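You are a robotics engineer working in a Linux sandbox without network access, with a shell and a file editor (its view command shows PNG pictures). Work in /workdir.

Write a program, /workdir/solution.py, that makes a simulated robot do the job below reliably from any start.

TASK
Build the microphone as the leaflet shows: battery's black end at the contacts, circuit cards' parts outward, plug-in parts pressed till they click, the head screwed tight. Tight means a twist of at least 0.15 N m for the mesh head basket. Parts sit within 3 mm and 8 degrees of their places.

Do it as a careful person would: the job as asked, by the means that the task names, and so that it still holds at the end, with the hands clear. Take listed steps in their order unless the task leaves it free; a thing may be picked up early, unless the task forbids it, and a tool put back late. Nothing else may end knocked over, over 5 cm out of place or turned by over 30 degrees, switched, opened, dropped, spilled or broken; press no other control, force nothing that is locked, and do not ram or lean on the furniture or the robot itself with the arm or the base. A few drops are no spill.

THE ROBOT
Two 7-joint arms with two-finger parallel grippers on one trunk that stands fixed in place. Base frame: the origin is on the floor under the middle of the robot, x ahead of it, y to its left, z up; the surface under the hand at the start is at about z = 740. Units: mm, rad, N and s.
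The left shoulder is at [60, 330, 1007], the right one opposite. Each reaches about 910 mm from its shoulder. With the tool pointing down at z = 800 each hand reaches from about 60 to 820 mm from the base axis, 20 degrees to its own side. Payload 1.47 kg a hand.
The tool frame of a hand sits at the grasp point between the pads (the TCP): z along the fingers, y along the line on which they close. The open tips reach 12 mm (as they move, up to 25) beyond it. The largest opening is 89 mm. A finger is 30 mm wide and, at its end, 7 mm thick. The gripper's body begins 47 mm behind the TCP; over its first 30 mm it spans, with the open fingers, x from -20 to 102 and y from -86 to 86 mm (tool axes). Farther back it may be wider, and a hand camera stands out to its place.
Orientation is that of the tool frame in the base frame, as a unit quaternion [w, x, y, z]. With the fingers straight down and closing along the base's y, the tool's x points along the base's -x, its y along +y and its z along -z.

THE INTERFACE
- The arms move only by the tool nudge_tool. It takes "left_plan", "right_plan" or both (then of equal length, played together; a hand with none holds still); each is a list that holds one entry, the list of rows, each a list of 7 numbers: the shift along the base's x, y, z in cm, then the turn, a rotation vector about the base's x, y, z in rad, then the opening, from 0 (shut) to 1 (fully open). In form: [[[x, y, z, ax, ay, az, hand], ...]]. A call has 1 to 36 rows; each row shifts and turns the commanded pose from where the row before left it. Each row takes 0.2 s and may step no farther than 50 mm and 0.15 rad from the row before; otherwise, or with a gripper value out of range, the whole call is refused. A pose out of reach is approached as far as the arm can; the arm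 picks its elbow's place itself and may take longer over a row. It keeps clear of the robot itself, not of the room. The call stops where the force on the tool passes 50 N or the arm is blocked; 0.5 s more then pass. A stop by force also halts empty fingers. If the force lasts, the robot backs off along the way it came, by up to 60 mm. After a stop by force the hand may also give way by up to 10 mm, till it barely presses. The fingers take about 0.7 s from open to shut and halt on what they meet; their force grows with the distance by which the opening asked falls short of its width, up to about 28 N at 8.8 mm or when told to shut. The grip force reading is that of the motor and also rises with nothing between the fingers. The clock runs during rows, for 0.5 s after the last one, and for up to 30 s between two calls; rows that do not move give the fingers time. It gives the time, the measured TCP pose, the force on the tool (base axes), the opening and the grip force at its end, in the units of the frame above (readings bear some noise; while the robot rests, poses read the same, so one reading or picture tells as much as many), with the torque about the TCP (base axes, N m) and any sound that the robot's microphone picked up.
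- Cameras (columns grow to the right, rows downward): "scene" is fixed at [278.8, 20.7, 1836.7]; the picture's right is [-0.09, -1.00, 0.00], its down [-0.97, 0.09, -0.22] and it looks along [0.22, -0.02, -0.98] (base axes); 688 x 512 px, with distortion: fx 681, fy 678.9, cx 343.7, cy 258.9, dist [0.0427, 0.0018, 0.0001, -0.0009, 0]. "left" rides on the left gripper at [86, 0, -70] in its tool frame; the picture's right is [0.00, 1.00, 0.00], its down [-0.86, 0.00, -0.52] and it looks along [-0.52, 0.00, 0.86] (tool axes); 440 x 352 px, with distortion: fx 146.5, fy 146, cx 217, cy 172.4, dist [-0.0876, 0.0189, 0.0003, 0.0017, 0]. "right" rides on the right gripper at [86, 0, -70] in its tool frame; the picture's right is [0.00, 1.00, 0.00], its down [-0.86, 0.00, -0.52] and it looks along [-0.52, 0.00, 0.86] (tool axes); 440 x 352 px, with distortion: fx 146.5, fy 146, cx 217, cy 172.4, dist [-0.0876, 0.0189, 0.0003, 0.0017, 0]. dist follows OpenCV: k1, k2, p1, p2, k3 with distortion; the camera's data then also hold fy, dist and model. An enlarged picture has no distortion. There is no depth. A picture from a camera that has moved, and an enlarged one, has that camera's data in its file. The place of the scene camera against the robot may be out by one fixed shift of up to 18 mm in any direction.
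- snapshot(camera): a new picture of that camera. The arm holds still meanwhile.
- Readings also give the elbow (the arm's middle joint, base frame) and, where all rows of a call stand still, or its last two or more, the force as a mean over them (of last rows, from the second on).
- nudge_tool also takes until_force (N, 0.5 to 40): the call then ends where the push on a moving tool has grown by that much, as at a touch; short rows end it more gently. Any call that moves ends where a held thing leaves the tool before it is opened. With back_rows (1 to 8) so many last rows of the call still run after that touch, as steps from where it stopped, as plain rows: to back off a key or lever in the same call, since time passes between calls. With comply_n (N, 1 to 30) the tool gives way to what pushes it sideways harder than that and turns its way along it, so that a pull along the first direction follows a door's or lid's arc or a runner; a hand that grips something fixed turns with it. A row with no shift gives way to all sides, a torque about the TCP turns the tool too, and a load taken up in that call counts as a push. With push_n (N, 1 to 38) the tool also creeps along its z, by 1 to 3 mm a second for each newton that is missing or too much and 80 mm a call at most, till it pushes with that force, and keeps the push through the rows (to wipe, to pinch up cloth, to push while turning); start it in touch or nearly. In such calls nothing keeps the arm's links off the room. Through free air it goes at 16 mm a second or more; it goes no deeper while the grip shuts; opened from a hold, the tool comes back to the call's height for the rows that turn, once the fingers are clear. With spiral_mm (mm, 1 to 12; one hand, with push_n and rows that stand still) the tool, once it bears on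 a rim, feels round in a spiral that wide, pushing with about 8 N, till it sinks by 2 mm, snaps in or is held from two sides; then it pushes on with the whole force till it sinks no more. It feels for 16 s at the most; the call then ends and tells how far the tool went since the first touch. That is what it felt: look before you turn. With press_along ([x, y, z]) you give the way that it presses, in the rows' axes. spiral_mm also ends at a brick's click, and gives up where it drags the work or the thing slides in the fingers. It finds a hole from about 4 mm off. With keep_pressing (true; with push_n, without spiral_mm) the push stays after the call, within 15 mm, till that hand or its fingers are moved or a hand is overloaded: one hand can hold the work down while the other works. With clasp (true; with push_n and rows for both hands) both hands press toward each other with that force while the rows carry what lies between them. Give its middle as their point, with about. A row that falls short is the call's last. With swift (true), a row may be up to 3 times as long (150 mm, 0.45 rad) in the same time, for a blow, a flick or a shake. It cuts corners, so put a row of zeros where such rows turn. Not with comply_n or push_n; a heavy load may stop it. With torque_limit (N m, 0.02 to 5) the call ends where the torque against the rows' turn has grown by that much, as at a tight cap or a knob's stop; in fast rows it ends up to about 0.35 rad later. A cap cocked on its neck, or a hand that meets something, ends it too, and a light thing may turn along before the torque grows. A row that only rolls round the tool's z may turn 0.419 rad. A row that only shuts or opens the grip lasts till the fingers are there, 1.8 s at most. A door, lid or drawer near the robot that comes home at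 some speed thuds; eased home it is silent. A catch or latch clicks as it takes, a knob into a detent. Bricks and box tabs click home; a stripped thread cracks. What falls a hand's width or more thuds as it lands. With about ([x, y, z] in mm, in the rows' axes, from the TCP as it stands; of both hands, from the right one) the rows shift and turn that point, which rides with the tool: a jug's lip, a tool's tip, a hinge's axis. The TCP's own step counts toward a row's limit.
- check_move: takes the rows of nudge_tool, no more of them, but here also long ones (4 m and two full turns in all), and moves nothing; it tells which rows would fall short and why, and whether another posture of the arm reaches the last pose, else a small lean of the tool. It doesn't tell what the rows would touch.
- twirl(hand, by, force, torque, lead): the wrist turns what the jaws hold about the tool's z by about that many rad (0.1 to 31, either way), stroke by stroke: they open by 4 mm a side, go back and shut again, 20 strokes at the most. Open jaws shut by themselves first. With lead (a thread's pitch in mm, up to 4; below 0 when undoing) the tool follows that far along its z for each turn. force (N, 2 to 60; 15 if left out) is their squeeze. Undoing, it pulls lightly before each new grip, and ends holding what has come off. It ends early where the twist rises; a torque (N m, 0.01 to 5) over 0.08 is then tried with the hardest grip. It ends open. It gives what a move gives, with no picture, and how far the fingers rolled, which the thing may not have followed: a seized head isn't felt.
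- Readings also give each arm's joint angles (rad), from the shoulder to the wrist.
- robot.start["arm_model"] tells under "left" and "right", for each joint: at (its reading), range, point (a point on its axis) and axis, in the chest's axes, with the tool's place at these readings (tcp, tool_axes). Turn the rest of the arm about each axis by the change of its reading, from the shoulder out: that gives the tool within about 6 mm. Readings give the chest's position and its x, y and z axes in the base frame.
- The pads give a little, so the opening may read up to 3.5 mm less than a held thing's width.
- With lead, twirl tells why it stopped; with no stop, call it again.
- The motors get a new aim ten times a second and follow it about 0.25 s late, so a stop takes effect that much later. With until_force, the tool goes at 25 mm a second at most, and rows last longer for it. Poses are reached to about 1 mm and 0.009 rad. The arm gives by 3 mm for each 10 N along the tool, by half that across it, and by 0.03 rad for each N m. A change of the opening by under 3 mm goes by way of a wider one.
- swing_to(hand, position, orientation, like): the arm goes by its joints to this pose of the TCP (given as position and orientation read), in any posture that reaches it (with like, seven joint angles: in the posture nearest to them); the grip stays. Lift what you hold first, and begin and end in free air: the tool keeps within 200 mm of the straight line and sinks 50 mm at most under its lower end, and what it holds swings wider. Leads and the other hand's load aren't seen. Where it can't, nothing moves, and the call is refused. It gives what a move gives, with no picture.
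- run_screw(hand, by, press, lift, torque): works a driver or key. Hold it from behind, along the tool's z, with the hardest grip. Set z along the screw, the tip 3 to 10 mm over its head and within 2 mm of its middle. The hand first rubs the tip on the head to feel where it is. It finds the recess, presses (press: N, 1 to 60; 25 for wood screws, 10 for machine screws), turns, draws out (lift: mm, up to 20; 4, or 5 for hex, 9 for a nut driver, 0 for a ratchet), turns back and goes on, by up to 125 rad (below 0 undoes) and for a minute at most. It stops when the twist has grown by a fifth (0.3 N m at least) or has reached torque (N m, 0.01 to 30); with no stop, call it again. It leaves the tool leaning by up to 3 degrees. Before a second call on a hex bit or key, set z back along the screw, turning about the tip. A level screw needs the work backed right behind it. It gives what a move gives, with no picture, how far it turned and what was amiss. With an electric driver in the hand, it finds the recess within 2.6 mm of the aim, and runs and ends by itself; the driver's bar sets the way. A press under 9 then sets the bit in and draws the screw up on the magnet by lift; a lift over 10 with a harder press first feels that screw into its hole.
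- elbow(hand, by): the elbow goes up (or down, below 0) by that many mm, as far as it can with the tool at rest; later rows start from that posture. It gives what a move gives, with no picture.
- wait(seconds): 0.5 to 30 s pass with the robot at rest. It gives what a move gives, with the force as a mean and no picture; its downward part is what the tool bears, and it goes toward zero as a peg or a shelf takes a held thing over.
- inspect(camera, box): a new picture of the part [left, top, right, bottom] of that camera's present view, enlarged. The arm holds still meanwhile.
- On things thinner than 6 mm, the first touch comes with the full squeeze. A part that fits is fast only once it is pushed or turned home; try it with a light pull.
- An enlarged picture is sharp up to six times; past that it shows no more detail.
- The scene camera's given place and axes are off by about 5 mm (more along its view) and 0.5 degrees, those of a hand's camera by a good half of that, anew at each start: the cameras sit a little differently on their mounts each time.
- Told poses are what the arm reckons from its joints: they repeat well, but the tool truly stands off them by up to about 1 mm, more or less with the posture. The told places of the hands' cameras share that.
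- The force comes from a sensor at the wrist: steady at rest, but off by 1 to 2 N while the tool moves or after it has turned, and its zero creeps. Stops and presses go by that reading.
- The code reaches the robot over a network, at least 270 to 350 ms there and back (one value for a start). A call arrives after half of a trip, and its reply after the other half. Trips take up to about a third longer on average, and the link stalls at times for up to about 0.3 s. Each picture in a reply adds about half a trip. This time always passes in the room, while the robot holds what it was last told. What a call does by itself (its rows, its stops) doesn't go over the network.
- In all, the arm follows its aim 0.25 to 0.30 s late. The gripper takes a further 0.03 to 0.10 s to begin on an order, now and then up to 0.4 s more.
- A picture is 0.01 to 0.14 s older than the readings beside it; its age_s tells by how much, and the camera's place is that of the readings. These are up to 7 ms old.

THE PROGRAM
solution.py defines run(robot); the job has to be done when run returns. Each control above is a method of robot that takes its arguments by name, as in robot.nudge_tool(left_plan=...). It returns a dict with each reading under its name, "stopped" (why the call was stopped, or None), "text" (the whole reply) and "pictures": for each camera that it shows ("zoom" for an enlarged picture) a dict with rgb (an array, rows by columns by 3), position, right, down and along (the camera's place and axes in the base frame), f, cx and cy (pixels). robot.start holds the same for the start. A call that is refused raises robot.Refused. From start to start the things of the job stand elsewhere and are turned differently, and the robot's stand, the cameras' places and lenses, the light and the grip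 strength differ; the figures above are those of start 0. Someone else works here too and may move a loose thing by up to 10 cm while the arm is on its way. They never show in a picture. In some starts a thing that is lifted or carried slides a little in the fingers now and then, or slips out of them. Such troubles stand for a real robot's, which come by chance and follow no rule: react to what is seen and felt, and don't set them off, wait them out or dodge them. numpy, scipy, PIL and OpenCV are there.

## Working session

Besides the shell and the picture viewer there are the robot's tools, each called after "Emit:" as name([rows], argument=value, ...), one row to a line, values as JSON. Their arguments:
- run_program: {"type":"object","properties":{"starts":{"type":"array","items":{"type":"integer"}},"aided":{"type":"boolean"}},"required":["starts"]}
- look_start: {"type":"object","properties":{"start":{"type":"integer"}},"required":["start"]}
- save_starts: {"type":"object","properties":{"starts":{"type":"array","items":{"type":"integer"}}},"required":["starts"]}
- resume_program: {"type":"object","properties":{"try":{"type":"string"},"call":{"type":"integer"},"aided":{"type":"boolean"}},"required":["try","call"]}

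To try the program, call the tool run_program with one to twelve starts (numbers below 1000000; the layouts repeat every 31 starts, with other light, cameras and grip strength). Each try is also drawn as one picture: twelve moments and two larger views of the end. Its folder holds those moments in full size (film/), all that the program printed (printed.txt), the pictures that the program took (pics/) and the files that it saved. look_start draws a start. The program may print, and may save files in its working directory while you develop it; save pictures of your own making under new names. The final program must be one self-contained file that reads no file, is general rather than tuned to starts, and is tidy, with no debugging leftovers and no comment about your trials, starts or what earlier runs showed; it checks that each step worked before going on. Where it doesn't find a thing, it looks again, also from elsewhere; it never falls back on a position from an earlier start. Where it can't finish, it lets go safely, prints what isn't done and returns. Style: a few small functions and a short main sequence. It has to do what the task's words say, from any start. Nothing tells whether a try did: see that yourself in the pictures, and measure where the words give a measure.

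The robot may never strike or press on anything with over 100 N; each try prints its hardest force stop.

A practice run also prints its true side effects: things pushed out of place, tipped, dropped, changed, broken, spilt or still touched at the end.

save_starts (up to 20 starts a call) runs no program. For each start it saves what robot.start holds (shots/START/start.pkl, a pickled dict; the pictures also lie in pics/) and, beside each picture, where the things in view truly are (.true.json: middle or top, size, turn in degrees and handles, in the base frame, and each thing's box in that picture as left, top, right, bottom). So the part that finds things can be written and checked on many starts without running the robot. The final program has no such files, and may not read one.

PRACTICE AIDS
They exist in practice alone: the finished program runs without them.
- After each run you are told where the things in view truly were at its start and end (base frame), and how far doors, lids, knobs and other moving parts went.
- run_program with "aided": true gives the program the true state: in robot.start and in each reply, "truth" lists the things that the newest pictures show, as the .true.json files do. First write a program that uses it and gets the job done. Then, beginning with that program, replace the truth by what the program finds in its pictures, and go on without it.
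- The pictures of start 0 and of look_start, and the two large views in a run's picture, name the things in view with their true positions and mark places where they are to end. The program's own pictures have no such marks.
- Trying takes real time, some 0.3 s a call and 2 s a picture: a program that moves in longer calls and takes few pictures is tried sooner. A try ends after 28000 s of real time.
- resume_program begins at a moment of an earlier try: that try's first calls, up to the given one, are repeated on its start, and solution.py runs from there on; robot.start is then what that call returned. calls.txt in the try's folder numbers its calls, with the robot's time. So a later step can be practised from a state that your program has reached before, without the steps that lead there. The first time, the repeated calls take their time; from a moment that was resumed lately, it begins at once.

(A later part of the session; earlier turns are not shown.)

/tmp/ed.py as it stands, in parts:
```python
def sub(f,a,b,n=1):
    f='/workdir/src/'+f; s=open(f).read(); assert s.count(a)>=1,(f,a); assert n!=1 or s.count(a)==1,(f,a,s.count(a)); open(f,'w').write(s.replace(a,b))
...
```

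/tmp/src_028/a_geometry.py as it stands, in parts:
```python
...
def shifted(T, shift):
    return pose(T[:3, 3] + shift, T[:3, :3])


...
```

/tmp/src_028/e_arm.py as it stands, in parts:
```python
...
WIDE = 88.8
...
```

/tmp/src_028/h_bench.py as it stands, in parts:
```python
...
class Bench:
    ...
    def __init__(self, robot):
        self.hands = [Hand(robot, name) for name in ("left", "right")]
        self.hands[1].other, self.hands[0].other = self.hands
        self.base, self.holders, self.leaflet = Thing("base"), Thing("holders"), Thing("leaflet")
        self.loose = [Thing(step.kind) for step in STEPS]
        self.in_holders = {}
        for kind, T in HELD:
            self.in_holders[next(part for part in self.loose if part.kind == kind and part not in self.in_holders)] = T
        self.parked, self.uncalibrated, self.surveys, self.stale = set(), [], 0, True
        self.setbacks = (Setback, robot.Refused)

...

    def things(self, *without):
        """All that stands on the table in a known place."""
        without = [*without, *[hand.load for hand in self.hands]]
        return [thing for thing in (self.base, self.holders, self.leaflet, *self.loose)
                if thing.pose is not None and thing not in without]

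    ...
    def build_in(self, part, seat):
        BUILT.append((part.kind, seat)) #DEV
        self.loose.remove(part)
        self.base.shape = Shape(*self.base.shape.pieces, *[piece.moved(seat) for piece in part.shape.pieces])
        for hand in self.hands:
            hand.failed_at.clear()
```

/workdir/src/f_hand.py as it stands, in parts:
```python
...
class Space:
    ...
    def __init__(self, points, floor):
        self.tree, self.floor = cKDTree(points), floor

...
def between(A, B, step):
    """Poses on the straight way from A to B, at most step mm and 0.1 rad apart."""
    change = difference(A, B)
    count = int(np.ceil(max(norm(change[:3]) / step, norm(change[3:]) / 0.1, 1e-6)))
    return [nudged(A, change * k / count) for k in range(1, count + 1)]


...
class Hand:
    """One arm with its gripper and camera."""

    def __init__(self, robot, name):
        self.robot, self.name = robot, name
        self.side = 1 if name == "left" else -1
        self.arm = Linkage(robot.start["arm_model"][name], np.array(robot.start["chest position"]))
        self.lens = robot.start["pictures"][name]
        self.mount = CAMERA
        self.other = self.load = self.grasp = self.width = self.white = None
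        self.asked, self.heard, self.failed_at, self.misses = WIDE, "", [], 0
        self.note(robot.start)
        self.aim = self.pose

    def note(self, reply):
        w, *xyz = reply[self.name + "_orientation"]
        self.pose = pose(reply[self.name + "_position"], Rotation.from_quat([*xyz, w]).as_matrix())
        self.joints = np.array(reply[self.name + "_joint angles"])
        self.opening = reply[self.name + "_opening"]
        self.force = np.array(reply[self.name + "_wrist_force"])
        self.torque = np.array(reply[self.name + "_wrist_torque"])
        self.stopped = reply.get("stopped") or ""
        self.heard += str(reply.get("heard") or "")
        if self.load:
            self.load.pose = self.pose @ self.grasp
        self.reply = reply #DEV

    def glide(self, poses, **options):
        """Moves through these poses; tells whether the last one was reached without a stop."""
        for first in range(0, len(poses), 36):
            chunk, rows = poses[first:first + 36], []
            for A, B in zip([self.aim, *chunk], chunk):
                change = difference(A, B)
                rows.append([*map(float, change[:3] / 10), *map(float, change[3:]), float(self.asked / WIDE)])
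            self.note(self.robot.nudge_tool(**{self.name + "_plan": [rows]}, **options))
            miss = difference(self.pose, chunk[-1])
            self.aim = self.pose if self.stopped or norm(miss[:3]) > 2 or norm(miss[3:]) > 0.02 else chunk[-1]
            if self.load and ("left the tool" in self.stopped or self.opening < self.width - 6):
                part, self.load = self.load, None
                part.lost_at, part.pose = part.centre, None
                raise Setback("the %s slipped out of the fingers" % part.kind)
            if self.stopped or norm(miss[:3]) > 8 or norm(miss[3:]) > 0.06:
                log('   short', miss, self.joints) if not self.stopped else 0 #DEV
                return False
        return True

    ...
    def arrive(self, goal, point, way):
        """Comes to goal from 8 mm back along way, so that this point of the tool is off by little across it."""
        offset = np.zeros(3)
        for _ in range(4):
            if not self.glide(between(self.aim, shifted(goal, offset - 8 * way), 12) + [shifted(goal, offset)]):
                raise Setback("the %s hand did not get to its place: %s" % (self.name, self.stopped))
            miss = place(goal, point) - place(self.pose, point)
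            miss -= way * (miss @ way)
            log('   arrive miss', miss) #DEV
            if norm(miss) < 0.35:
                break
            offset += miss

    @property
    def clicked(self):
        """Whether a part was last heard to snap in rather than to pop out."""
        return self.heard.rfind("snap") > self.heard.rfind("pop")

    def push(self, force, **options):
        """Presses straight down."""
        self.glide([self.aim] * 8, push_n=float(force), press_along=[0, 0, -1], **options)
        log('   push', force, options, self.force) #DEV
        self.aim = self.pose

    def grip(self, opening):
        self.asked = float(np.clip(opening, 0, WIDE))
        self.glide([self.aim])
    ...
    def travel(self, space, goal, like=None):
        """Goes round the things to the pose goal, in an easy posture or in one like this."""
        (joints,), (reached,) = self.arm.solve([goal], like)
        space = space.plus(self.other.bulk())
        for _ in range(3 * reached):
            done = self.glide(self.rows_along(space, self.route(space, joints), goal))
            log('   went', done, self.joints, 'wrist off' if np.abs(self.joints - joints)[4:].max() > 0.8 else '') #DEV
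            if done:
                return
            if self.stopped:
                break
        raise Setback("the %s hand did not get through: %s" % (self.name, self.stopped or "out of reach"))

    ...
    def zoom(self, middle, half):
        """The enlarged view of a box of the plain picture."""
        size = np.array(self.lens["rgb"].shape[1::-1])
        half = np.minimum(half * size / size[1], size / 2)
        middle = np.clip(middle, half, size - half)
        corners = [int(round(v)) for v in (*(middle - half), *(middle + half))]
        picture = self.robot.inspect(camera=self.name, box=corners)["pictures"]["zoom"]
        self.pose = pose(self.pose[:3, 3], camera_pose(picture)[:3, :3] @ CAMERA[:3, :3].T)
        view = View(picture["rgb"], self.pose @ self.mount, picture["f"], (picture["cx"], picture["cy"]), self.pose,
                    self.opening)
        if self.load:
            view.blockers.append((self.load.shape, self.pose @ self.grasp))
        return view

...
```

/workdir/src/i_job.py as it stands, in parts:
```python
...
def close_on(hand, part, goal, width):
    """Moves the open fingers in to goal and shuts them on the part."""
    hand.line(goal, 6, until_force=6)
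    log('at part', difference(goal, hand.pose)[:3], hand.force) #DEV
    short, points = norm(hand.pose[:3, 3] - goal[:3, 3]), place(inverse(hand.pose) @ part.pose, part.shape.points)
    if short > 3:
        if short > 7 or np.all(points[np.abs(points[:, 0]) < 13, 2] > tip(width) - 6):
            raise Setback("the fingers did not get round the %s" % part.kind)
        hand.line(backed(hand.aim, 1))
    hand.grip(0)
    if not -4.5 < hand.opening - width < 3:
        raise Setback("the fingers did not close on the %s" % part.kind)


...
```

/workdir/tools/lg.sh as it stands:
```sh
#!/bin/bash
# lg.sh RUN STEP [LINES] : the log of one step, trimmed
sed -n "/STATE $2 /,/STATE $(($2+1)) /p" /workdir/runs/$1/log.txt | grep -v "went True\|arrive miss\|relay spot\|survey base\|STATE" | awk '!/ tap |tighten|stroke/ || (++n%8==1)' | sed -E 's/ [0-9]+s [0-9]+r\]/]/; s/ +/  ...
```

View /workdir/view/a.png

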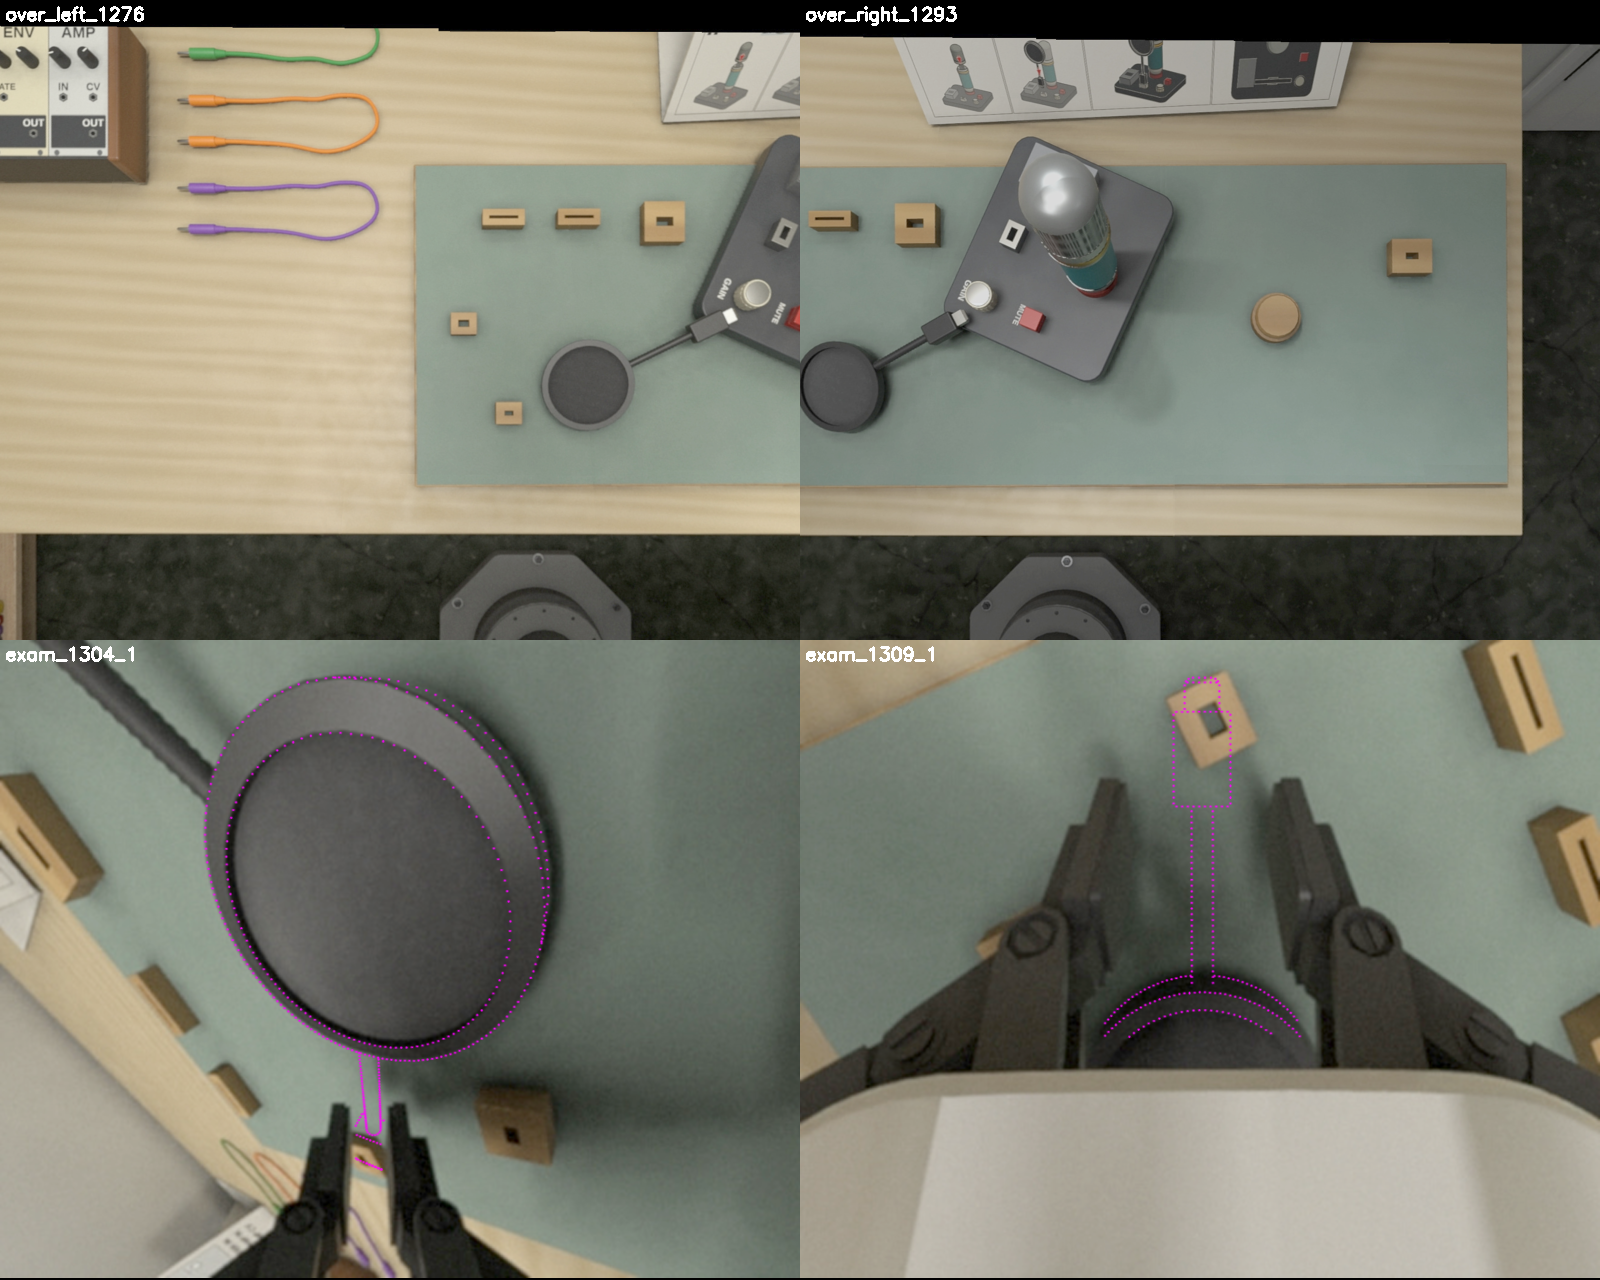

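```bash
cd /workdir; sed -n 1,243p src/a_geometry.py | sed -n '/^class Piece/,$p'; grep -n "survey pop\|survey deck" runs/029_start{7,8,18}/log.txt | sed -E 's/ +/ /g' | cut -c1-150 | head -30
```

```text
class Piece:
    """A convex body of one paint, less some convex holes."""

    def __init__(self, paint, corners, *holes):
        self.paint, self.corners = paint, corners
        self.body, self.holes = Hull(corners), [Hull(hole) for hole in holes]
        self.centre = (corners.min(axis=0) + corners.max(axis=0)) / 2
        self.radius = norm(corners - self.centre).max()

    def moved(self, T):
        return Piece(self.paint, place(T, self.corners), *[place(T, hole.hull.points) for hole in self.holes])

    def holds(self, points):
        inside = self.body.depth(points) > 0
        for hole in self.holes:
            inside &= hole.depth(points) < -0.01
        return inside

    def blocks(self, starts, ways):
        """Which rays meet this piece."""
        hit = np.zeros(len(starts), bool)
        near = np.flatnonzero(norm(np.cross(self.centre - starts, ways)) < self.radius)
        enter, leave = self.body.cut(starts[near], ways[near])
        enter = np.maximum(enter, 0.3)
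        gaps = [hole.cut(starts[near], ways[near]) for hole in self.holes]
        for first, last in gaps + gaps[::-1]:
            enter = np.where((first < enter + 0.1) & (last > enter), last, enter)
        hit[near] = leave > enter + 0.1
        return hit

    def edges(self, step):
        """The body's edges, the holes' mouths and the lines where two holes join."""
        rows = [self.body.edges(step)]
        for k, hole in enumerate(self.holes):
            rows[0] = rows[0][hole.depth(rows[0][:, :3]) < -0.01]
            rim = hole.edges(step)
            depth = -(rim[:, :3] @ self.body.planes[:, :3].T + self.body.planes[:, 3])
            mouth = (np.sum(np.abs(depth) < 0.01, axis=1) == 1) & (depth.min(axis=1) > -0.01)
            joint = np.abs(self.holes[k - 1].depth(rim[:, :3])) < (0.01 if k else 0)
            rim[:, 6:9] = np.where(mouth[:, None], self.body.planes[depth.argmin(axis=1), :3], -rim[:, 6:9] - rim[:, 9:12])
            rim[:, 9:12] = 0
            rows.append(rim[mouth | joint])
        return np.vstack(rows)

    def skin(self, step):
        rows = np.vstack([self.body.skin(step)] + [hole.skin(step) * [1, 1, 1, -1, -1, -1] for hole in self.holes])
        return rows[self.holds(rows[:, :3] - 0.05 * rows[:, 3:])]


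class Shape:
    """A rigid thing made of pieces, with points on its edges and on its surface."""

    def __init__(self, *pieces):
        self.pieces = pieces
        self.corners = np.vstack([piece.corners for piece in pieces])
        low, high = self.corners.min(axis=0), self.corners.max(axis=0)
        self.centre, self.size = (low + high) / 2, high - low
        self.radius = norm(self.corners - self.centre).max()
        self.step = float(np.clip(self.radius / 11, 1.3, 4.0))
        edges = [piece.edges(min(self.step, 2.0)) for piece in pieces]
        for k, earlier in enumerate(edges):
            for later in edges[k + 1:]:
                later[cKDTree(earlier[:, :3]).query(later[:, :3])[0] < 0.8, 12] *= 0.3
        self.edges = np.vstack(edges)
        skins = [piece.skin(self.step) for piece in pieces]
        skin = np.vstack(skins)
        bare = ~np.any([piece.holds(skin[:, :3] + 0.05 * skin[:, 3:]) for piece in pieces], axis=0)
        self.skin = skin[bare]
        self.points = np.vstack([self.skin[:, :3], self.edges[:, :3]])
        self.paints = np.repeat([piece.paint for piece in pieces], [len(rows) for rows in skins])[bare]

    def hides(self, points, eye):
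        ways = unit(eye - points)
        return np.any([piece.blocks(points, ways) for piece in self.pieces], axis=0)

    def outline(self, eye):
        """The rows of the edge points that show from eye: creases and the silhouette."""
        rows = self.edges
        way = eye - rows[:, :3]
        first, second = np.sum(rows[:, 6:9] * way, axis=1) > 0, np.sum(rows[:, 9:12] * way, axis=1) > 0
        crease = np.sum(rows[:, 6:9] * rows[:, 9:12], axis=1) < 0.75
        rows = rows[(first != second) | (crease & first)]
        return rows[~self.hides(rows[:, :3], eye)]

    def face(self, eye):
        """The rows of the surface points that show from eye, their paints and the areas that they show."""
        slant = np.sum(self.skin[:, 3:] * unit(eye - self.skin[:, :3]), axis=1)
        seen = np.flatnonzero(slant > 0.05)
        seen = seen[~self.hides(self.skin[seen, :3], eye)]
        return self.skin[seen], self.paints[seen], slant[seen] * self.step ** 2


runs/029_start7/log.txt:497:[818 1501s 1742r] survey deck 0.74 saddle 0.69 capsule 0.52 basket 0.60 (BAD e6 t0)
runs/029_start7/log.txt:760:[1293 2383s 2554r] survey pop filter 0.57 (BAD e87 t-7)
runs/029_start7/log.txt:794:[1366 2528s 2661r] survey pop filter 0.38 (BAD e108 t-15)
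runs/029_start7/log.txt:821:[1420 2626s 2747r] survey pop filter 0.43 (BAD e13 t1)
runs/029_start7/log.txt:846:[1482 2736s 2835r] survey pop filter 0.57 (BAD e105 t-8)
runs/029_start7/log.txt:871:[1546 2849s 2916r] survey pop filter 0.57 (BAD e85 t-5)
runs/029_start7/log.txt:896:[1610 2953s 2990r] survey pop filter 0.39 (BAD e108 t-15)
runs/029_start7/log.txt:923:[1666 3066s 3067r] survey pop filter 0.54 (BAD e104 t-9)
runs/029_start8/log.txt:377:[720 1190s 1455r] survey deck 0.24 (BAD e458 t74) saddle 0.80 capsule 0.64 basket 0.43 (BAD e7 t1)
runs/029_start8/log.txt:396:[770 1295s 1533r] survey deck 0.00 NONE saddle 0.85 capsule 0.59 (BAD e2 t8) basket 0.34
runs/029_start8/log.txt:410:[823 1379s 1603r] survey deck 0.00 NONE saddle 0.76 capsule 0.51 basket 0.52 (BAD e8 t0)
runs/029_start8/log.txt:423:[873 1440s 1665r] survey deck 0.13 (BAD e379 t86) saddle 0.79 capsule 0.51 basket 0.31 (BAD e8 t1)
runs/029_start8/log.txt:441:[928 1517s 1742r] survey deck 0.34 (BAD e479 t74) saddle 0.80 capsule 0.64 basket 0.45 (BAD e7 t1)
runs/029_start8/log.txt:459:[975 1598s 1810r] survey deck 0.00 NONE saddle 0.85 capsule 0.58 (BAD e4 t8) basket 0.42 (BAD e7 t0)
runs/029_start8/log.txt:473:[1028 1669s 1888r] survey deck 0.00 NONE saddle 0.77 capsule 0.51 basket 0.51 (BAD e7 t0)
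runs/029_start8/log.txt:487:[1081 1747s 1959r] survey deck 0.00 NONE saddle 0.77 capsule 0.54 basket 0.28 (BAD e7 t1)
runs/029_start8/log.txt:500:[1132 1823s 2031r] survey deck 0.34 (BAD e461 t74) saddle 0.80 capsule 0.64 basket 0.43 (BAD e7 t0)
runs/029_start8/log.txt:520:[1182 1931s 2128r] survey deck 0.00 NONE saddle 0.85 capsule 0.53 basket 0.32
runs/029_start8/log.txt:533:[1232 1994s 2190r] survey deck 0.00 NONE saddle 0.76 capsule 0.54 basket 0.53 (BAD e8 t0)
runs/029_start8/log.txt:546:[1282 2064s 2259r] survey deck 0.42 (BAD e350 t160) saddle 0.79 capsule 0.50 basket 0.10 (BAD e266 t89)
runs/029_start8/log.txt:575:[1349 2206s 2407r] survey deck 0.00 NONE saddle 0.80 capsule 0.64 basket 0.47 (BAD e7 t0)
runs/029_start8/log.txt:589:[1394 2290s 2475r] survey deck 0.00 NONE saddle 0.84 capsule 0.59 (BAD e3 t8) basket 0.32
runs/029_start8/log.txt:602:[1445 2363s 2546r] survey deck 0.00 NONE saddle 0.77 capsule 0.53 basket 0.50 (BAD e8 t0)
runs/029_start18/log.txt:827:[1467 2749s 3997r] survey pop filter 0.28 (BAD e11 t-2)
runs/029_start18/log.txt:854:[1523 2858s 4122r] survey pop filter 0.00 NONE
runs/029_start18/log.txt:886:[1583 2991s 4249r] survey pop filter 0.48 (BAD e64 t19)
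runs/029_start18/log.txt:1039:[1710 3502s 5316r] survey pop filter 0.68 (BAD e107 t-1)
```

```bash
cd /workdir; W=200 tools/lg.sh 029_start8 9 30
```

```text
[647] ===== deck left 1.0 43 [ 0. -5.28 7.49] lean 15 slope 5 63
[653] examine deck ['6909/0.76', '6909/0.76'] 11 sup 0.79 (737.1,251.0,747.5) yaw 73.6 z(0.289,0.003,0.96) [ 0.87 -0.85 1.16 0.59 3.66 0.24]
[658] at part [0.06 0.68 0.57] [ 0.2 -0.1 0. ]
[661] hold 0.74 0.78 0.78 43.7 [ 0.06 0.01 -0.24 -0.03 0.99 -0.05]
[665] DROP deck [632.24 -8.96 958.74]
[668] SETBACK the deck slipped out of the fingers
[668] lead deck (633.8,-9.6,878.6) yaw -90.1 z(0.004,-0.001,1.00)
[675] SEAT deck [0.17 0.19 0.19 0.18 0.19 0.17 0.17] [-0.18 0.21 7.69 1.25 -0.23 -0.21] TRUE off [-6. 2. 7.6] yaw -0 tilt 20 foot 129
[682] SEAT deck [0.2 0.2 0.21 0.12 0.16 0.17 0.1 ] [-0.85 0.47 8.11 2.1 1.22 0.29] TRUE off [-6. 2. 7.6] yaw -0 tilt 20 foot 129
[682] SETBACK the deck does not sit in its place
[720] survey deck 0.24 (BAD e458 t74) saddle 0.80 capsule 0.64 basket 0.43 (BAD e7 t1)
[720] ===== deck right 8.4 51.8 [ 2.83 2.83 -2. ] lean 90 slope 49 57.8
[726] examine deck ['0/0.00', '632/0.13'] 11 sup 0.31 (639.4,-476.7,760.8) yaw 0.1 z(-0.001,0.994,-0.11) [ -0.77 -19.87 -8.39 -2.22 3.82 -0.26]
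[726] SETBACK the deck is not where it was seen
[726] lead deck (633.9,-9.0,878.1) yaw -90.1 z(0.003,-0.004,1.00)
[733] SEAT deck [0.24 0.27 0.19 0.21 0.23 0.23 0.24] [-0.05 0.13 5.78 -0.13 -0.25 -0.5 ] TRUE off [-6. 2. 7.6] yaw -0 tilt 20 foot 129
[740] SEAT deck [0.32 0.23 0.2 0.12 0.24 0.24 0.18] [-1.32 0.1 2.99 2.36 -2.39 -0.48] TRUE off [-6. 2. 7.6] yaw -0 tilt 20 foot 129
[740] SETBACK the deck does not sit in its place
[770] survey deck 0.00 NONE saddle 0.85 capsule 0.59 (BAD e2 t8) basket 0.34
[770] lead deck (634.7,-9.7,878.3) yaw -89.7 z(0.003,0.000,1.00)
[778] SEAT deck [0.27 0.18 0.22 0.2 0.22 0.27 0.21] [-1.64 0.63 6.89 1.39 14.38 -3.47] TRUE off [-6. 2. 7.6] yaw -0 tilt 20 foot 129
[785] SEAT deck [0.24 0.23 0.24 0.11 0.18 0.32 0.21] [-4.11 0.98 7.97 1.44 -2.79 -0.8 ] TRUE off [-6. 2. 7.6] yaw -0 tilt 20 foot 129
[785] SETBACK the deck does not sit in its place
[823] survey deck 0.00 NONE saddle 0.76 capsule 0.51 basket 0.52 (BAD e8 t0)
[823] lead deck (633.7,-9.6,878.8) yaw -89.7 z(0.000,-0.002,1.00)
[831] SEAT deck [0.23 0.16 0.25 0.18 0.14 0.23 0.15] [-1.26 0.31 10.54 0.68 4.15 -0.7 ] TRUE off [-6. 2. 7.6] yaw -0 tilt 20 foot 129
[836] SEAT deck [0.3 0.24 0.22 0.14 0.21 0.21 0.17] [-0.8 0.41 0.2 3.5 6.56 -0.3 ] TRUE off [-6. 2. 7.6] yaw -0 tilt 20 foot 129
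[836] SETBACK the deck does not sit in its place
[873] survey deck 0.13 (BAD e379 t86) saddle 0.79 capsule 0.51 basket 0.31 (BAD e8 t1)
[873] ===== deck right 8.0 51.8 [ 0. -6.12 11.92] lean 105 slope 4 71.8
```

```bash
cd /workdir; for f in $(grep -l "slipped" runs/02[0-8]*/log.txt runs/01*/log.txt 2>/dev/null); do d=$(dirname $f); grep -h "SETBACK.*slipped" $f | while read l; do c=$(echo $l | sed -E 's/^\[([0-9]+).*/\1/'); echo "$d $l" | cut -c1-100; awk -v c=$c '$1>=c-2 && $1<=c' $d/trace.txt | sed -E 's/ +/ /g; s/ F \[.*T \[[^]]*\]//' | cut -c1-150; done; done 2>/dev/null | head -60
```

```text
runs/027_start13 [631 1199s 1386r] SETBACK the tube slipped out of the fingers
631 l 36 [ -49.48 -405.25 197.44] {} -> [836. 227.7 863.6] 0.0 stopped in row 7 (left hand): the held thing left the tool; the commanded pose is now t
runs/028_start12 [445 773s 791r] SETBACK the deck slipped out of the fingers
443 l 4 [ 0. 0. 22.] {'until_force': 8} -> [643.7 386. 800.2] 0.0 stopped in row 4 (left hand): the held thing left the tool; the commanded pose is no
444 l 1 [0. 0. 0.] {} -> [643.6 386.1 800.2] 63.2 
445 l 1 [ 1.49 -4.44 -3.14] {} -> [644.8 381.4 797.2] 63.2 
runs/028_start12 [711 1246s 1225r] SETBACK the brass ring slipped out of the fingers
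709 r 4 [ 0. 0. 22.] {'until_force': 8} -> [ 584.9 -194.4 807. ] 0.0 stopped in row 4 (right hand): the held thing left the tool; the commanded pose i
710 r 1 [0. 0. 0.] {} -> [ 584.9 -194.4 806.9] 71.2 
711 r 1 [-0.46 -0.17 -2.59] {} -> [ 584.4 -194.7 804.7] 71.2 
runs/028_start9 [497 893s 910r] SETBACK the saddle slipped out of the fingers
497 r 30 [-0.39 49.23 63.85] {} -> [ 564.6 -256.7 1060.1] 0.0 thud stopped in row 23 (right hand): the held thing left the tool; the commanded pose is
```

```bash
cd /workdir; for s in 7 16 18; do echo == $s; W=190 tools/lg.sh 029_start$s 13 14; done
```

```text
== 7
[1067] ===== basket right 0.3 50.8 [ 0. -4.21 19.79] lean 15 slope 15 70.8
[1072] examine basket ['3728/0.55', '3948/0.59'] 14 sup 0.56 (778.7,-321.2,750.1) yaw 146.7 z(0.019,0.013,1.00) [ 4.39 -2.27 -4.27 -0.3 1.37 -0.02]
[1077] at part [ 1.15 -0.19 -0.73] [-0.1 -0.1 0. ]
[1081] hold 0.60 0.57 0.55 50.8 [ 0.94 -0.07 0.89 -0.51 1.01 -0.17]
[1089] hold 0.72 0.55 0.55 50.8 [ 0.31 -0.02 -0.13 -0. -0.13 0.09]
[1089] refit base [0.56 0.65] [-0.58 1.19 -0.59 -0.09 0.03 0.01] [-0.05 -0.09 0.04] (691.7,-132.9,747.7) yaw 156.2 z(0.002,-0.000,1.00)
[1091] DROP basket [ 676.21 -169.84 987.69]
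[1094] SETBACK the basket slipped out of the fingers
[1094] lead basket (675.8,-169.6,889.7) yaw 156.2 z(0.002,-0.000,1.00)
[1095]  {} {'stopped': 'row 4 (right hand): the held thing left the tool
[1095] went False [ 0.41 0.46 -0.12 1.4 -0.15 1.15 1.07] wrist off
[1095] SETBACK the right hand did not get through: row 4 (right hand): the held thing left the tool
[1095] ===== basket right 0.2 50.8 [ 0. 0. 20.] lean 0 slope 0 70.8
[1100] examine basket ['791/0.13', '791/0.13'] 11 sup 0.45 (675.6,-167.9,892.7) yaw 16.0 z(0.021,-0.050,1.00) [ 0.46 -0.16 2.95 2.81 1.13 -0. ]
== 16
[685] ===== basket right 0.3 50.8 [ 0. -4.21 19.79] lean 15 slope 15 70.8
[690] examine basket ['2914/0.47', '3169/0.50'] 14 sup 0.47 (576.6,-443.4,749.3) yaw 132.4 z(0.004,0.015,1.00) [ 1.79 -4.27 -5.97 -0.49 0.26 -0. ]
[694] at part [0.87 0.45 1.34] [-0.1 -0.1 0. ]
[698] hold 0.51 0.57 0.60 50.8 [ 0.66 -0.16 -0.37 0.46 -1.4 0.16]
[707] hold 0.64 0.44 0.45 50.8 [ 0.51 0.18 0.18 -0.41 1.6 -0.21]
[707] refit base [0.51 0.6 ] [ 0.21 -0.16 0.54 -0.14 0.07 -0.17] [0.13 0.05 0.26] (600.9,-159.9,749.1) yaw -90.1 z(-0.001,-0.001,1.00)
[710] DROP basket [ 640.09 -160.03 981.68]
[713] SETBACK the basket slipped out of the fingers
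[713] lead basket (640.7,-160.1,891.2) yaw -90.1 z(-0.001,-0.001,1.00)
[714]  {} {'stopped': 'row 4 (right hand): the held thing left the tool
[714] went False [ 0.46 0.56 -0.12 1.2 -0.15 1.47 1.95] 
[714] SETBACK the right hand did not get through: row 4 (right hand): the held thing left the tool
[714] ===== basket right 0.2 50.8 [ 0. 0. 20.] lean 0 slope 0 70.8
[720] examine basket ['1174/0.19', '1174/0.19'] 14 sup 0.52 (640.2,-160.6,896.2) yaw 122.3 z(-0.001,0.003,1.00) [-0.5 -0.36 4.99 -0.26 0. 0. ]
== 18
[1266] ===== basket right 0.2 50.8 [ 0. 4.21 19.79] lean 15 slope 13 70.8
[1272] examine basket ['3791/0.46', '3999/0.48'] 14 sup 0.54 (526.7,-410.5,750.6) yaw -60.2 z(-0.016,0.004,1.00) [-0.31 0.77 -5.23 0.84 -2.7 0.01]
[1277] at part [-0.37 1.41 -0.43] [ 0.4 -0.1 -0.6]
[1281] hold 0.66 0.70 0.70 50.8 [ 0.9 0.07 1.03 -0.32 1.24 0.34]
[1289] hold 0.74 0.75 0.75 50.8 [ 0.12 -0.06 -0. 0.08 0.29 0.17]
[1289] refit base [0.54 0.57] [ 0.22 0.39 2.47 0.22 0.08 -0.32] [-0.17 0.11 0.07] (551.4,-60.7,751.1) yaw -90.4 z(-0.001,-0.002,1.00)
[1293] DROP basket [590.99 -61.44 985.24]
[1296] SETBACK the basket slipped out of the fingers
[1296] lead basket (591.2,-61.3,893.2) yaw -90.4 z(-0.001,-0.002,1.00)
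[1297]  {} {'stopped': 'row 5 (right hand): the held thing left the tool
[1297] went False [-0.12 0.64 0.76 1.25 -0.17 1.47 1.4 ] 
[1297] SETBACK the right hand did not get through: row 5 (right hand): the held thing left the tool
[1297] ===== basket right 0.2 50.8 [ 0. 0. 20.] lean 0 slope 0 70.8
[1302] examine basket ['1280/0.21', '1280/0.21'] 14 sup 0.55 (590.9,-60.9,896.9) yaw 122.5 z(-0.003,0.002,1.00) [-0.38 0.5 3.73 -0.24 -0.11 -0. ]
```

```bash
cd /workdir; W=200 tools/lg.sh 029_start6 6 24; cat tools/reseat.py; cat tools/reexam.py
```

```text
[399] ===== card left 1.0 2 [-5.05 0. 54.68] lean 15 slope 15 22
[405] examine card ['927/0.36', '927/0.36'] 1 sup 0.77 (586.8,201.0,748.8) yaw -90.3 z(-0.058,-0.005,1.00) [-0.42 0.66 -0.05 0.26 -1.31 -0.17]
[410] at part [-0.45 -0.3 -0.59] [ 0. 0.1 -0.1]
[412] DROP card [581.93 200.77 801.01]
[415] caught again
[416]  {'until_force': 8} {'stopped': 'row 3 (left hand): touch
[418] SETBACK the card did not come free
[418] ===== card left 1.0 2 [-5.05 0. 54.68] lean 15 slope 15 22
[423] examine card ['134/0.05', '169/0.08'] 11 sup 0.49 (593.9,196.9,764.1) yaw -90.5 z(-0.147,0.116,0.98) [ 3.98 0.35 2.67 -6.7 -4.86 0.15]
[428] at part [-0.02 0.17 0.27] [ 0.4 0.2 -0.3]
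[432] hold 0.41 0.56 0.46 0.0 [ -7.48 -1.2 3.42 0.18 -14.16 -0.02]
[440] hold hidden 0.0
[440] refit base [0.69 0.75] [ 1.75 1.69 0.13 0.62 -0.27 0.47] [-0.09 0. -0.27] (455.8,-63.9,749.0) yaw 25.0 z(-0.007,-0.006,1.00)
[446] tap 1 height -6.4 [-0.74 -0.29] [-0.4 -0.1 0.1]
[447] touch: left -1.8 of 44.0 [0. 0.1 0. ]
[447] pushed: left -1.8 [0. 0.1 0. ] [-0.98 0.05 20.15 0.1 0.05 0.05]
[451] SEAT card [0.21 0.2 0.19 0.18 0.16 0.17 0.17 0.19 0.14 0.15 0.16 0.17] [ 0.11 -0.16 0.3 0.19 -0.38 -0.89] TRUE off [142.96 235.07 -63.3 ] yaw -25 tilt 0 foot 1
[458] SEAT card [0.09 0.07 0.05 0.03 0.05 0.08 0.11 0.12 0.13 0.09 0.1 0.09] [-0.03 0.06 45.99 -3.32 -2.81 1.17] TRUE off [142.96 235.07 -63.3 ] yaw -25 tilt 0 foot 1
[458] SETBACK the card does not sit in its place
[488] survey card 0.36 (BAD e14 t9) tube 0.57 deck 0.56 saddle 0.69 capsule 0.50 basket 0.44 (BAD e7 t8)
[488] ===== card left 1.0 2 [-5.05 0. 54.68] lean 15 slope 15 22
[494] examine card ['1047/0.41', '1047/0.41'] 1 sup 0.73 (586.9,275.8,749.1) yaw -90.0 z(-0.060,-0.003,1.00) [-0.64 1.7 0.11 0.14 -1.44 0.35]
[497] at part [ 0.03 -0.93 -0.21] [-0.1 -0.1 0. ]
[500] hold 0.79 0.79 0.79 1.9 [ 0.27 0.24 -0. -0.28 0.33 -0.12]
__name__='x'
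import sys; args=sys.argv[1:]; sys.argv=['x']
exec(open('/workdir/tools/det.py').read())
# reseat.py GLOB : the seat check again, from the dumped views
for f in sorted(sum([glob.glob(a+'/seat_*.pkl') for a in args],[])):
    v=loadview(f[:-4]); kind=v.d['kind']; run=os.path.dirname(f); call=int(f.split('_')[-1][:-4])
    sts=[pickle.load(open(s,'rb')) for s in glob.glob(run+'/state_*.pkl')]; sts.sort(key=lambda s:s['calls'])
    st=[s for s in sts if s['calls']<=call][-1]; nxt=([s for s in sts if s['calls']>=call and s['step']>st['step']]+[st])[0]; step=STEPS[st['step']]
    if step.kind!=kind:
        st=[s for s in sts if s['calls']<call][-1]; step=STEPS[st['step']]; nxt=sts[sts.index(st)+1] if st is not sts[-1] else st
    if step.clicks or step.kind!=kind: continue
    b=Bench(FakeRobot(0)); b.base.pose,b.holders.pose,b.leaflet.pose=nxt['base'],st['holders'],st['leaflet']; b.loose=[]
    for k,seat in st['built']: t=Thing(k); b.loose.append(t); b.build_in(t,seat)
    TRUTH.clear(); TRUTH.update(v.d['truth']); out=[]; log=lambda *x:out.append(x); h=b.hands[0]; h.view=lambda *a:v
    part=Thing(kind); part.pose=seen_at_seat(b,h,part,step,[v])
    ok=part.pose is not None and height_above(b,part,step)<(9 if kind=='basket' else 3) and angle(part.pose[:3,2],Z)<6
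    o=out[-1]; print(f[5:-4],kind,'OK' if ok else 'REJECT','%.2f@%d'%(o[2].max(),o[2].argmax()),'dz %.1f tilt %.1f'%(o[3][2],norm(o[3][3:5])),o[4][8:],flush=True)
__name__='x'
import sys; args=sys.argv[1:]; sys.argv=['x']
exec(open('/workdir/tools/det.py').read())
# reexam.py RUN/exam_N... : examine again from the dumped views
b=Bench(FakeRobot(0)); L=log; ims=[]
for a in args:
    vs=[loadview(f'runs/{a}_{k}') for k in (0,1) if os.path.exists(f'runs/{a}_{k}.pkl')]; d=vs[0].d; t0=time.time()
    b.base.pose=d['base']; b.holders.pose=d['mat']; b.in_holders={}; b.hands[0].white=d['white']
    b.leaflet.pose=[T for k,T in d['things'] if k=='leaflet'][0]
    part=Thing(d['kind'],d['T0']); b.loose=[Thing(k,T) for k,T in d['things'] if k in PARTS and k!='base']+[part]
    TRUTH.clear(); TRUTH.update(d['truth']); out=[]; log=lambda *x:out.append(x)
    try: b.examine(b.hands[0],part,vs)
    except Setback as e: print(a,e,*out[0][1:5]); continue
    ch=difference(d['T'],nearest_likeness(part.kind,part.pose,d['T']),part.shape.centre)
    print(a,*out[0][1:5],'vs live %.1f mm %.0f deg'%(norm(ch[:3]),57*norm(ch[3:])),offtruth(part),'mat',difference(d['mat'],b.mat)[:2].round(1),'%.0fs'%(time.time()-t0),flush=True)
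    ims.append(cv2.resize(overlay(vs[-1],[(part.shape,part.pose),(SHAPES['mat'],b.mat)],2,None,.65),(640,512),interpolation=cv2.INTER_AREA))
ims=ims[:6]
while len(ims)%3: ims.append(ims[0]*0)
cv2.imwrite('view/a.png',np.vstack([np.hstack(ims[i:i+3]) for i in range(0,len(ims),3)])[...,::-1])
```

```bash
cd /workdir; cp -r src /tmp/src_029; cat > /tmp/e1.py <<'EOF'
exec(open('/tmp/ed.py').read())
# --- sounds shared by both hands, kept for the whole step
sub('f_hand.py','''    def __init__(self, robot, name):
        self.robot, self.name = robot, name
''','''    def __init__(self, robot, name, sounds):
        self.robot, self.name, self.sounds = robot, name, sounds
''')
sub('f_hand.py','self.asked, self.heard, self.failed_at, self.misses = WIDE, "", [], 0','self.asked, self.failed_at, self.misses = WIDE, [], 0')
sub('f_hand.py','''        self.heard += str(reply.get("heard") or "")
''','''        self.listen(reply)
''')
sub('f_hand.py','''    def glide(self, poses, **options):''','''    def listen(self, reply):
        self.sounds += re.findall("snap|pop", str(reply.get("heard")))
        return reply

    def grips(self, width):
        """Whether the fingers stand as they would on a thing of this width."""
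        return max(width - 4.5, 0.9) < self.opening < width + 3

    def glide(self, poses, **options):''')
sub('f_hand.py','self.opening < self.width - 6):','self.opening < max(self.width - 6, 0.9)):')
between('f_hand.py','    @property\n    def clicked','    def push(','')
sub('f_hand.py','''        picture = self.robot.inspect(camera=self.name, box=corners)["pictures"]["zoom"]''','''        picture = self.listen(self.robot.inspect(camera=self.name, box=corners))["pictures"]["zoom"]''')
sub('f_hand.py','''            if self.stopped:
                break
''','''            if self.stopped and "left the tool" not in self.stopped:
                break
''')
sub('f_hand.py','''            if not self.glide(between(self.aim, shifted(goal, offset - 8 * way), 12) + [shifted(goal, offset)]):
''','''            poses = between(self.aim, shifted(goal, offset - 8 * way), 12) + [shifted(goal, offset)]
            if not self.glide(poses, until_force=8):
''')
sub('h_bench.py','''        self.hands = [Hand(robot, name) for name in ("left", "right")]
''','''        self.sounds = []
        self.hands = [Hand(robot, name, self.sounds) for name in ("left", "right")]
''')
sub('h_bench.py','''    def things(self, *without):''','''    @property
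    def clicked(self):
        """Whether the part at hand was heard to snap in, and not to pop out since."""
        return self.sounds[-1:] == ["snap"]

    def things(self, *without):''')
sub('h_bench.py','''        self.loose.remove(part)
''','''        self.loose.remove(part)
        self.sounds.clear()
''')
sub('i_job.py','''    if not -4.5 < hand.opening - width < 3:
''','''    if not hand.grips(width):
''')
EOF
python3 /tmp/e1.py; sed -n 1,30p src/a_geometry.py; grep -n "clicked\|heard" src/*.py dev/rec.py | cut -c1-140; grep -h "heard" runs/029*/log.txt | grep -o "'heard': '[^']*'" | sort | uniq -c
```

```text
"""Builds the studio microphone kit in the leaflet's order.

The parts are found by fitting their shapes to the pictures, picked with the grip that has most
room, and set in by feel. Lengths are in mm; a pose is a 4 x 4 matrix in the robot's base frame.
"""
import os; os.environ["OMP_NUM_THREADS"] = os.environ["OPENBLAS_NUM_THREADS"] = "1" #DEV
import contextlib
import copy
import functools
import itertools
from collections import namedtuple

import cv2
import numpy as np
from scipy.linalg import block_diag
from scipy.optimize import linprog
from scipy.spatial import ConvexHull, cKDTree
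from scipy.spatial.transform import Rotation

X, Y, Z = np.eye(3)


# ---------------------------------------------------------------- poses

def pose(position=(0, 0, 0), rotation=None):
    T = np.eye(4)
    T[:3, 3] = position
    if rotation is not None:
        T[:3, :3] = rotation
    return T
src/f_hand.py:85:        self.sounds += re.findall("snap|pop", str(reply.get("heard")))
src/h_bench.py:44:    def clicked(self):
src/h_bench.py:45:        """Whether the part at hand was heard to snap in, and not to pop out since."""
src/i_job.py:339:    part, hand.heard = hand.load, ""
src/i_job.py:346:    if not hand.clicked:
src/i_job.py:349:    if not hand.clicked and left() > 3:
src/i_job.py:357:        if not hand.clicked and left() < step.entry - 2:
src/i_job.py:361:    log('pushed: left %.1f' % left(), hand.heard, hand.force, difference(bench.base.pose @ step.seat, part.pose) * [1, 1, 1
src/i_job.py:362:    return hand.clicked if step.clicks else left() < 3
src/i_job.py:457:        if step.clicks and not hand.clicked:
src/i_job.py:458:            raise Setback("the %s has not clicked" % part.kind)
dev/rec.py:23:                print(CALLS[0],h[0],len(rows),rows[:,:3].sum(0)*10,{a:b for a,b in k.items() if 'plan' not in a and a!='press_
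      6 'heard': 'pop'
      1 'heard': 'pop, thud'
     46 'heard': 'snap'
      5 'heard': 'thud'
```

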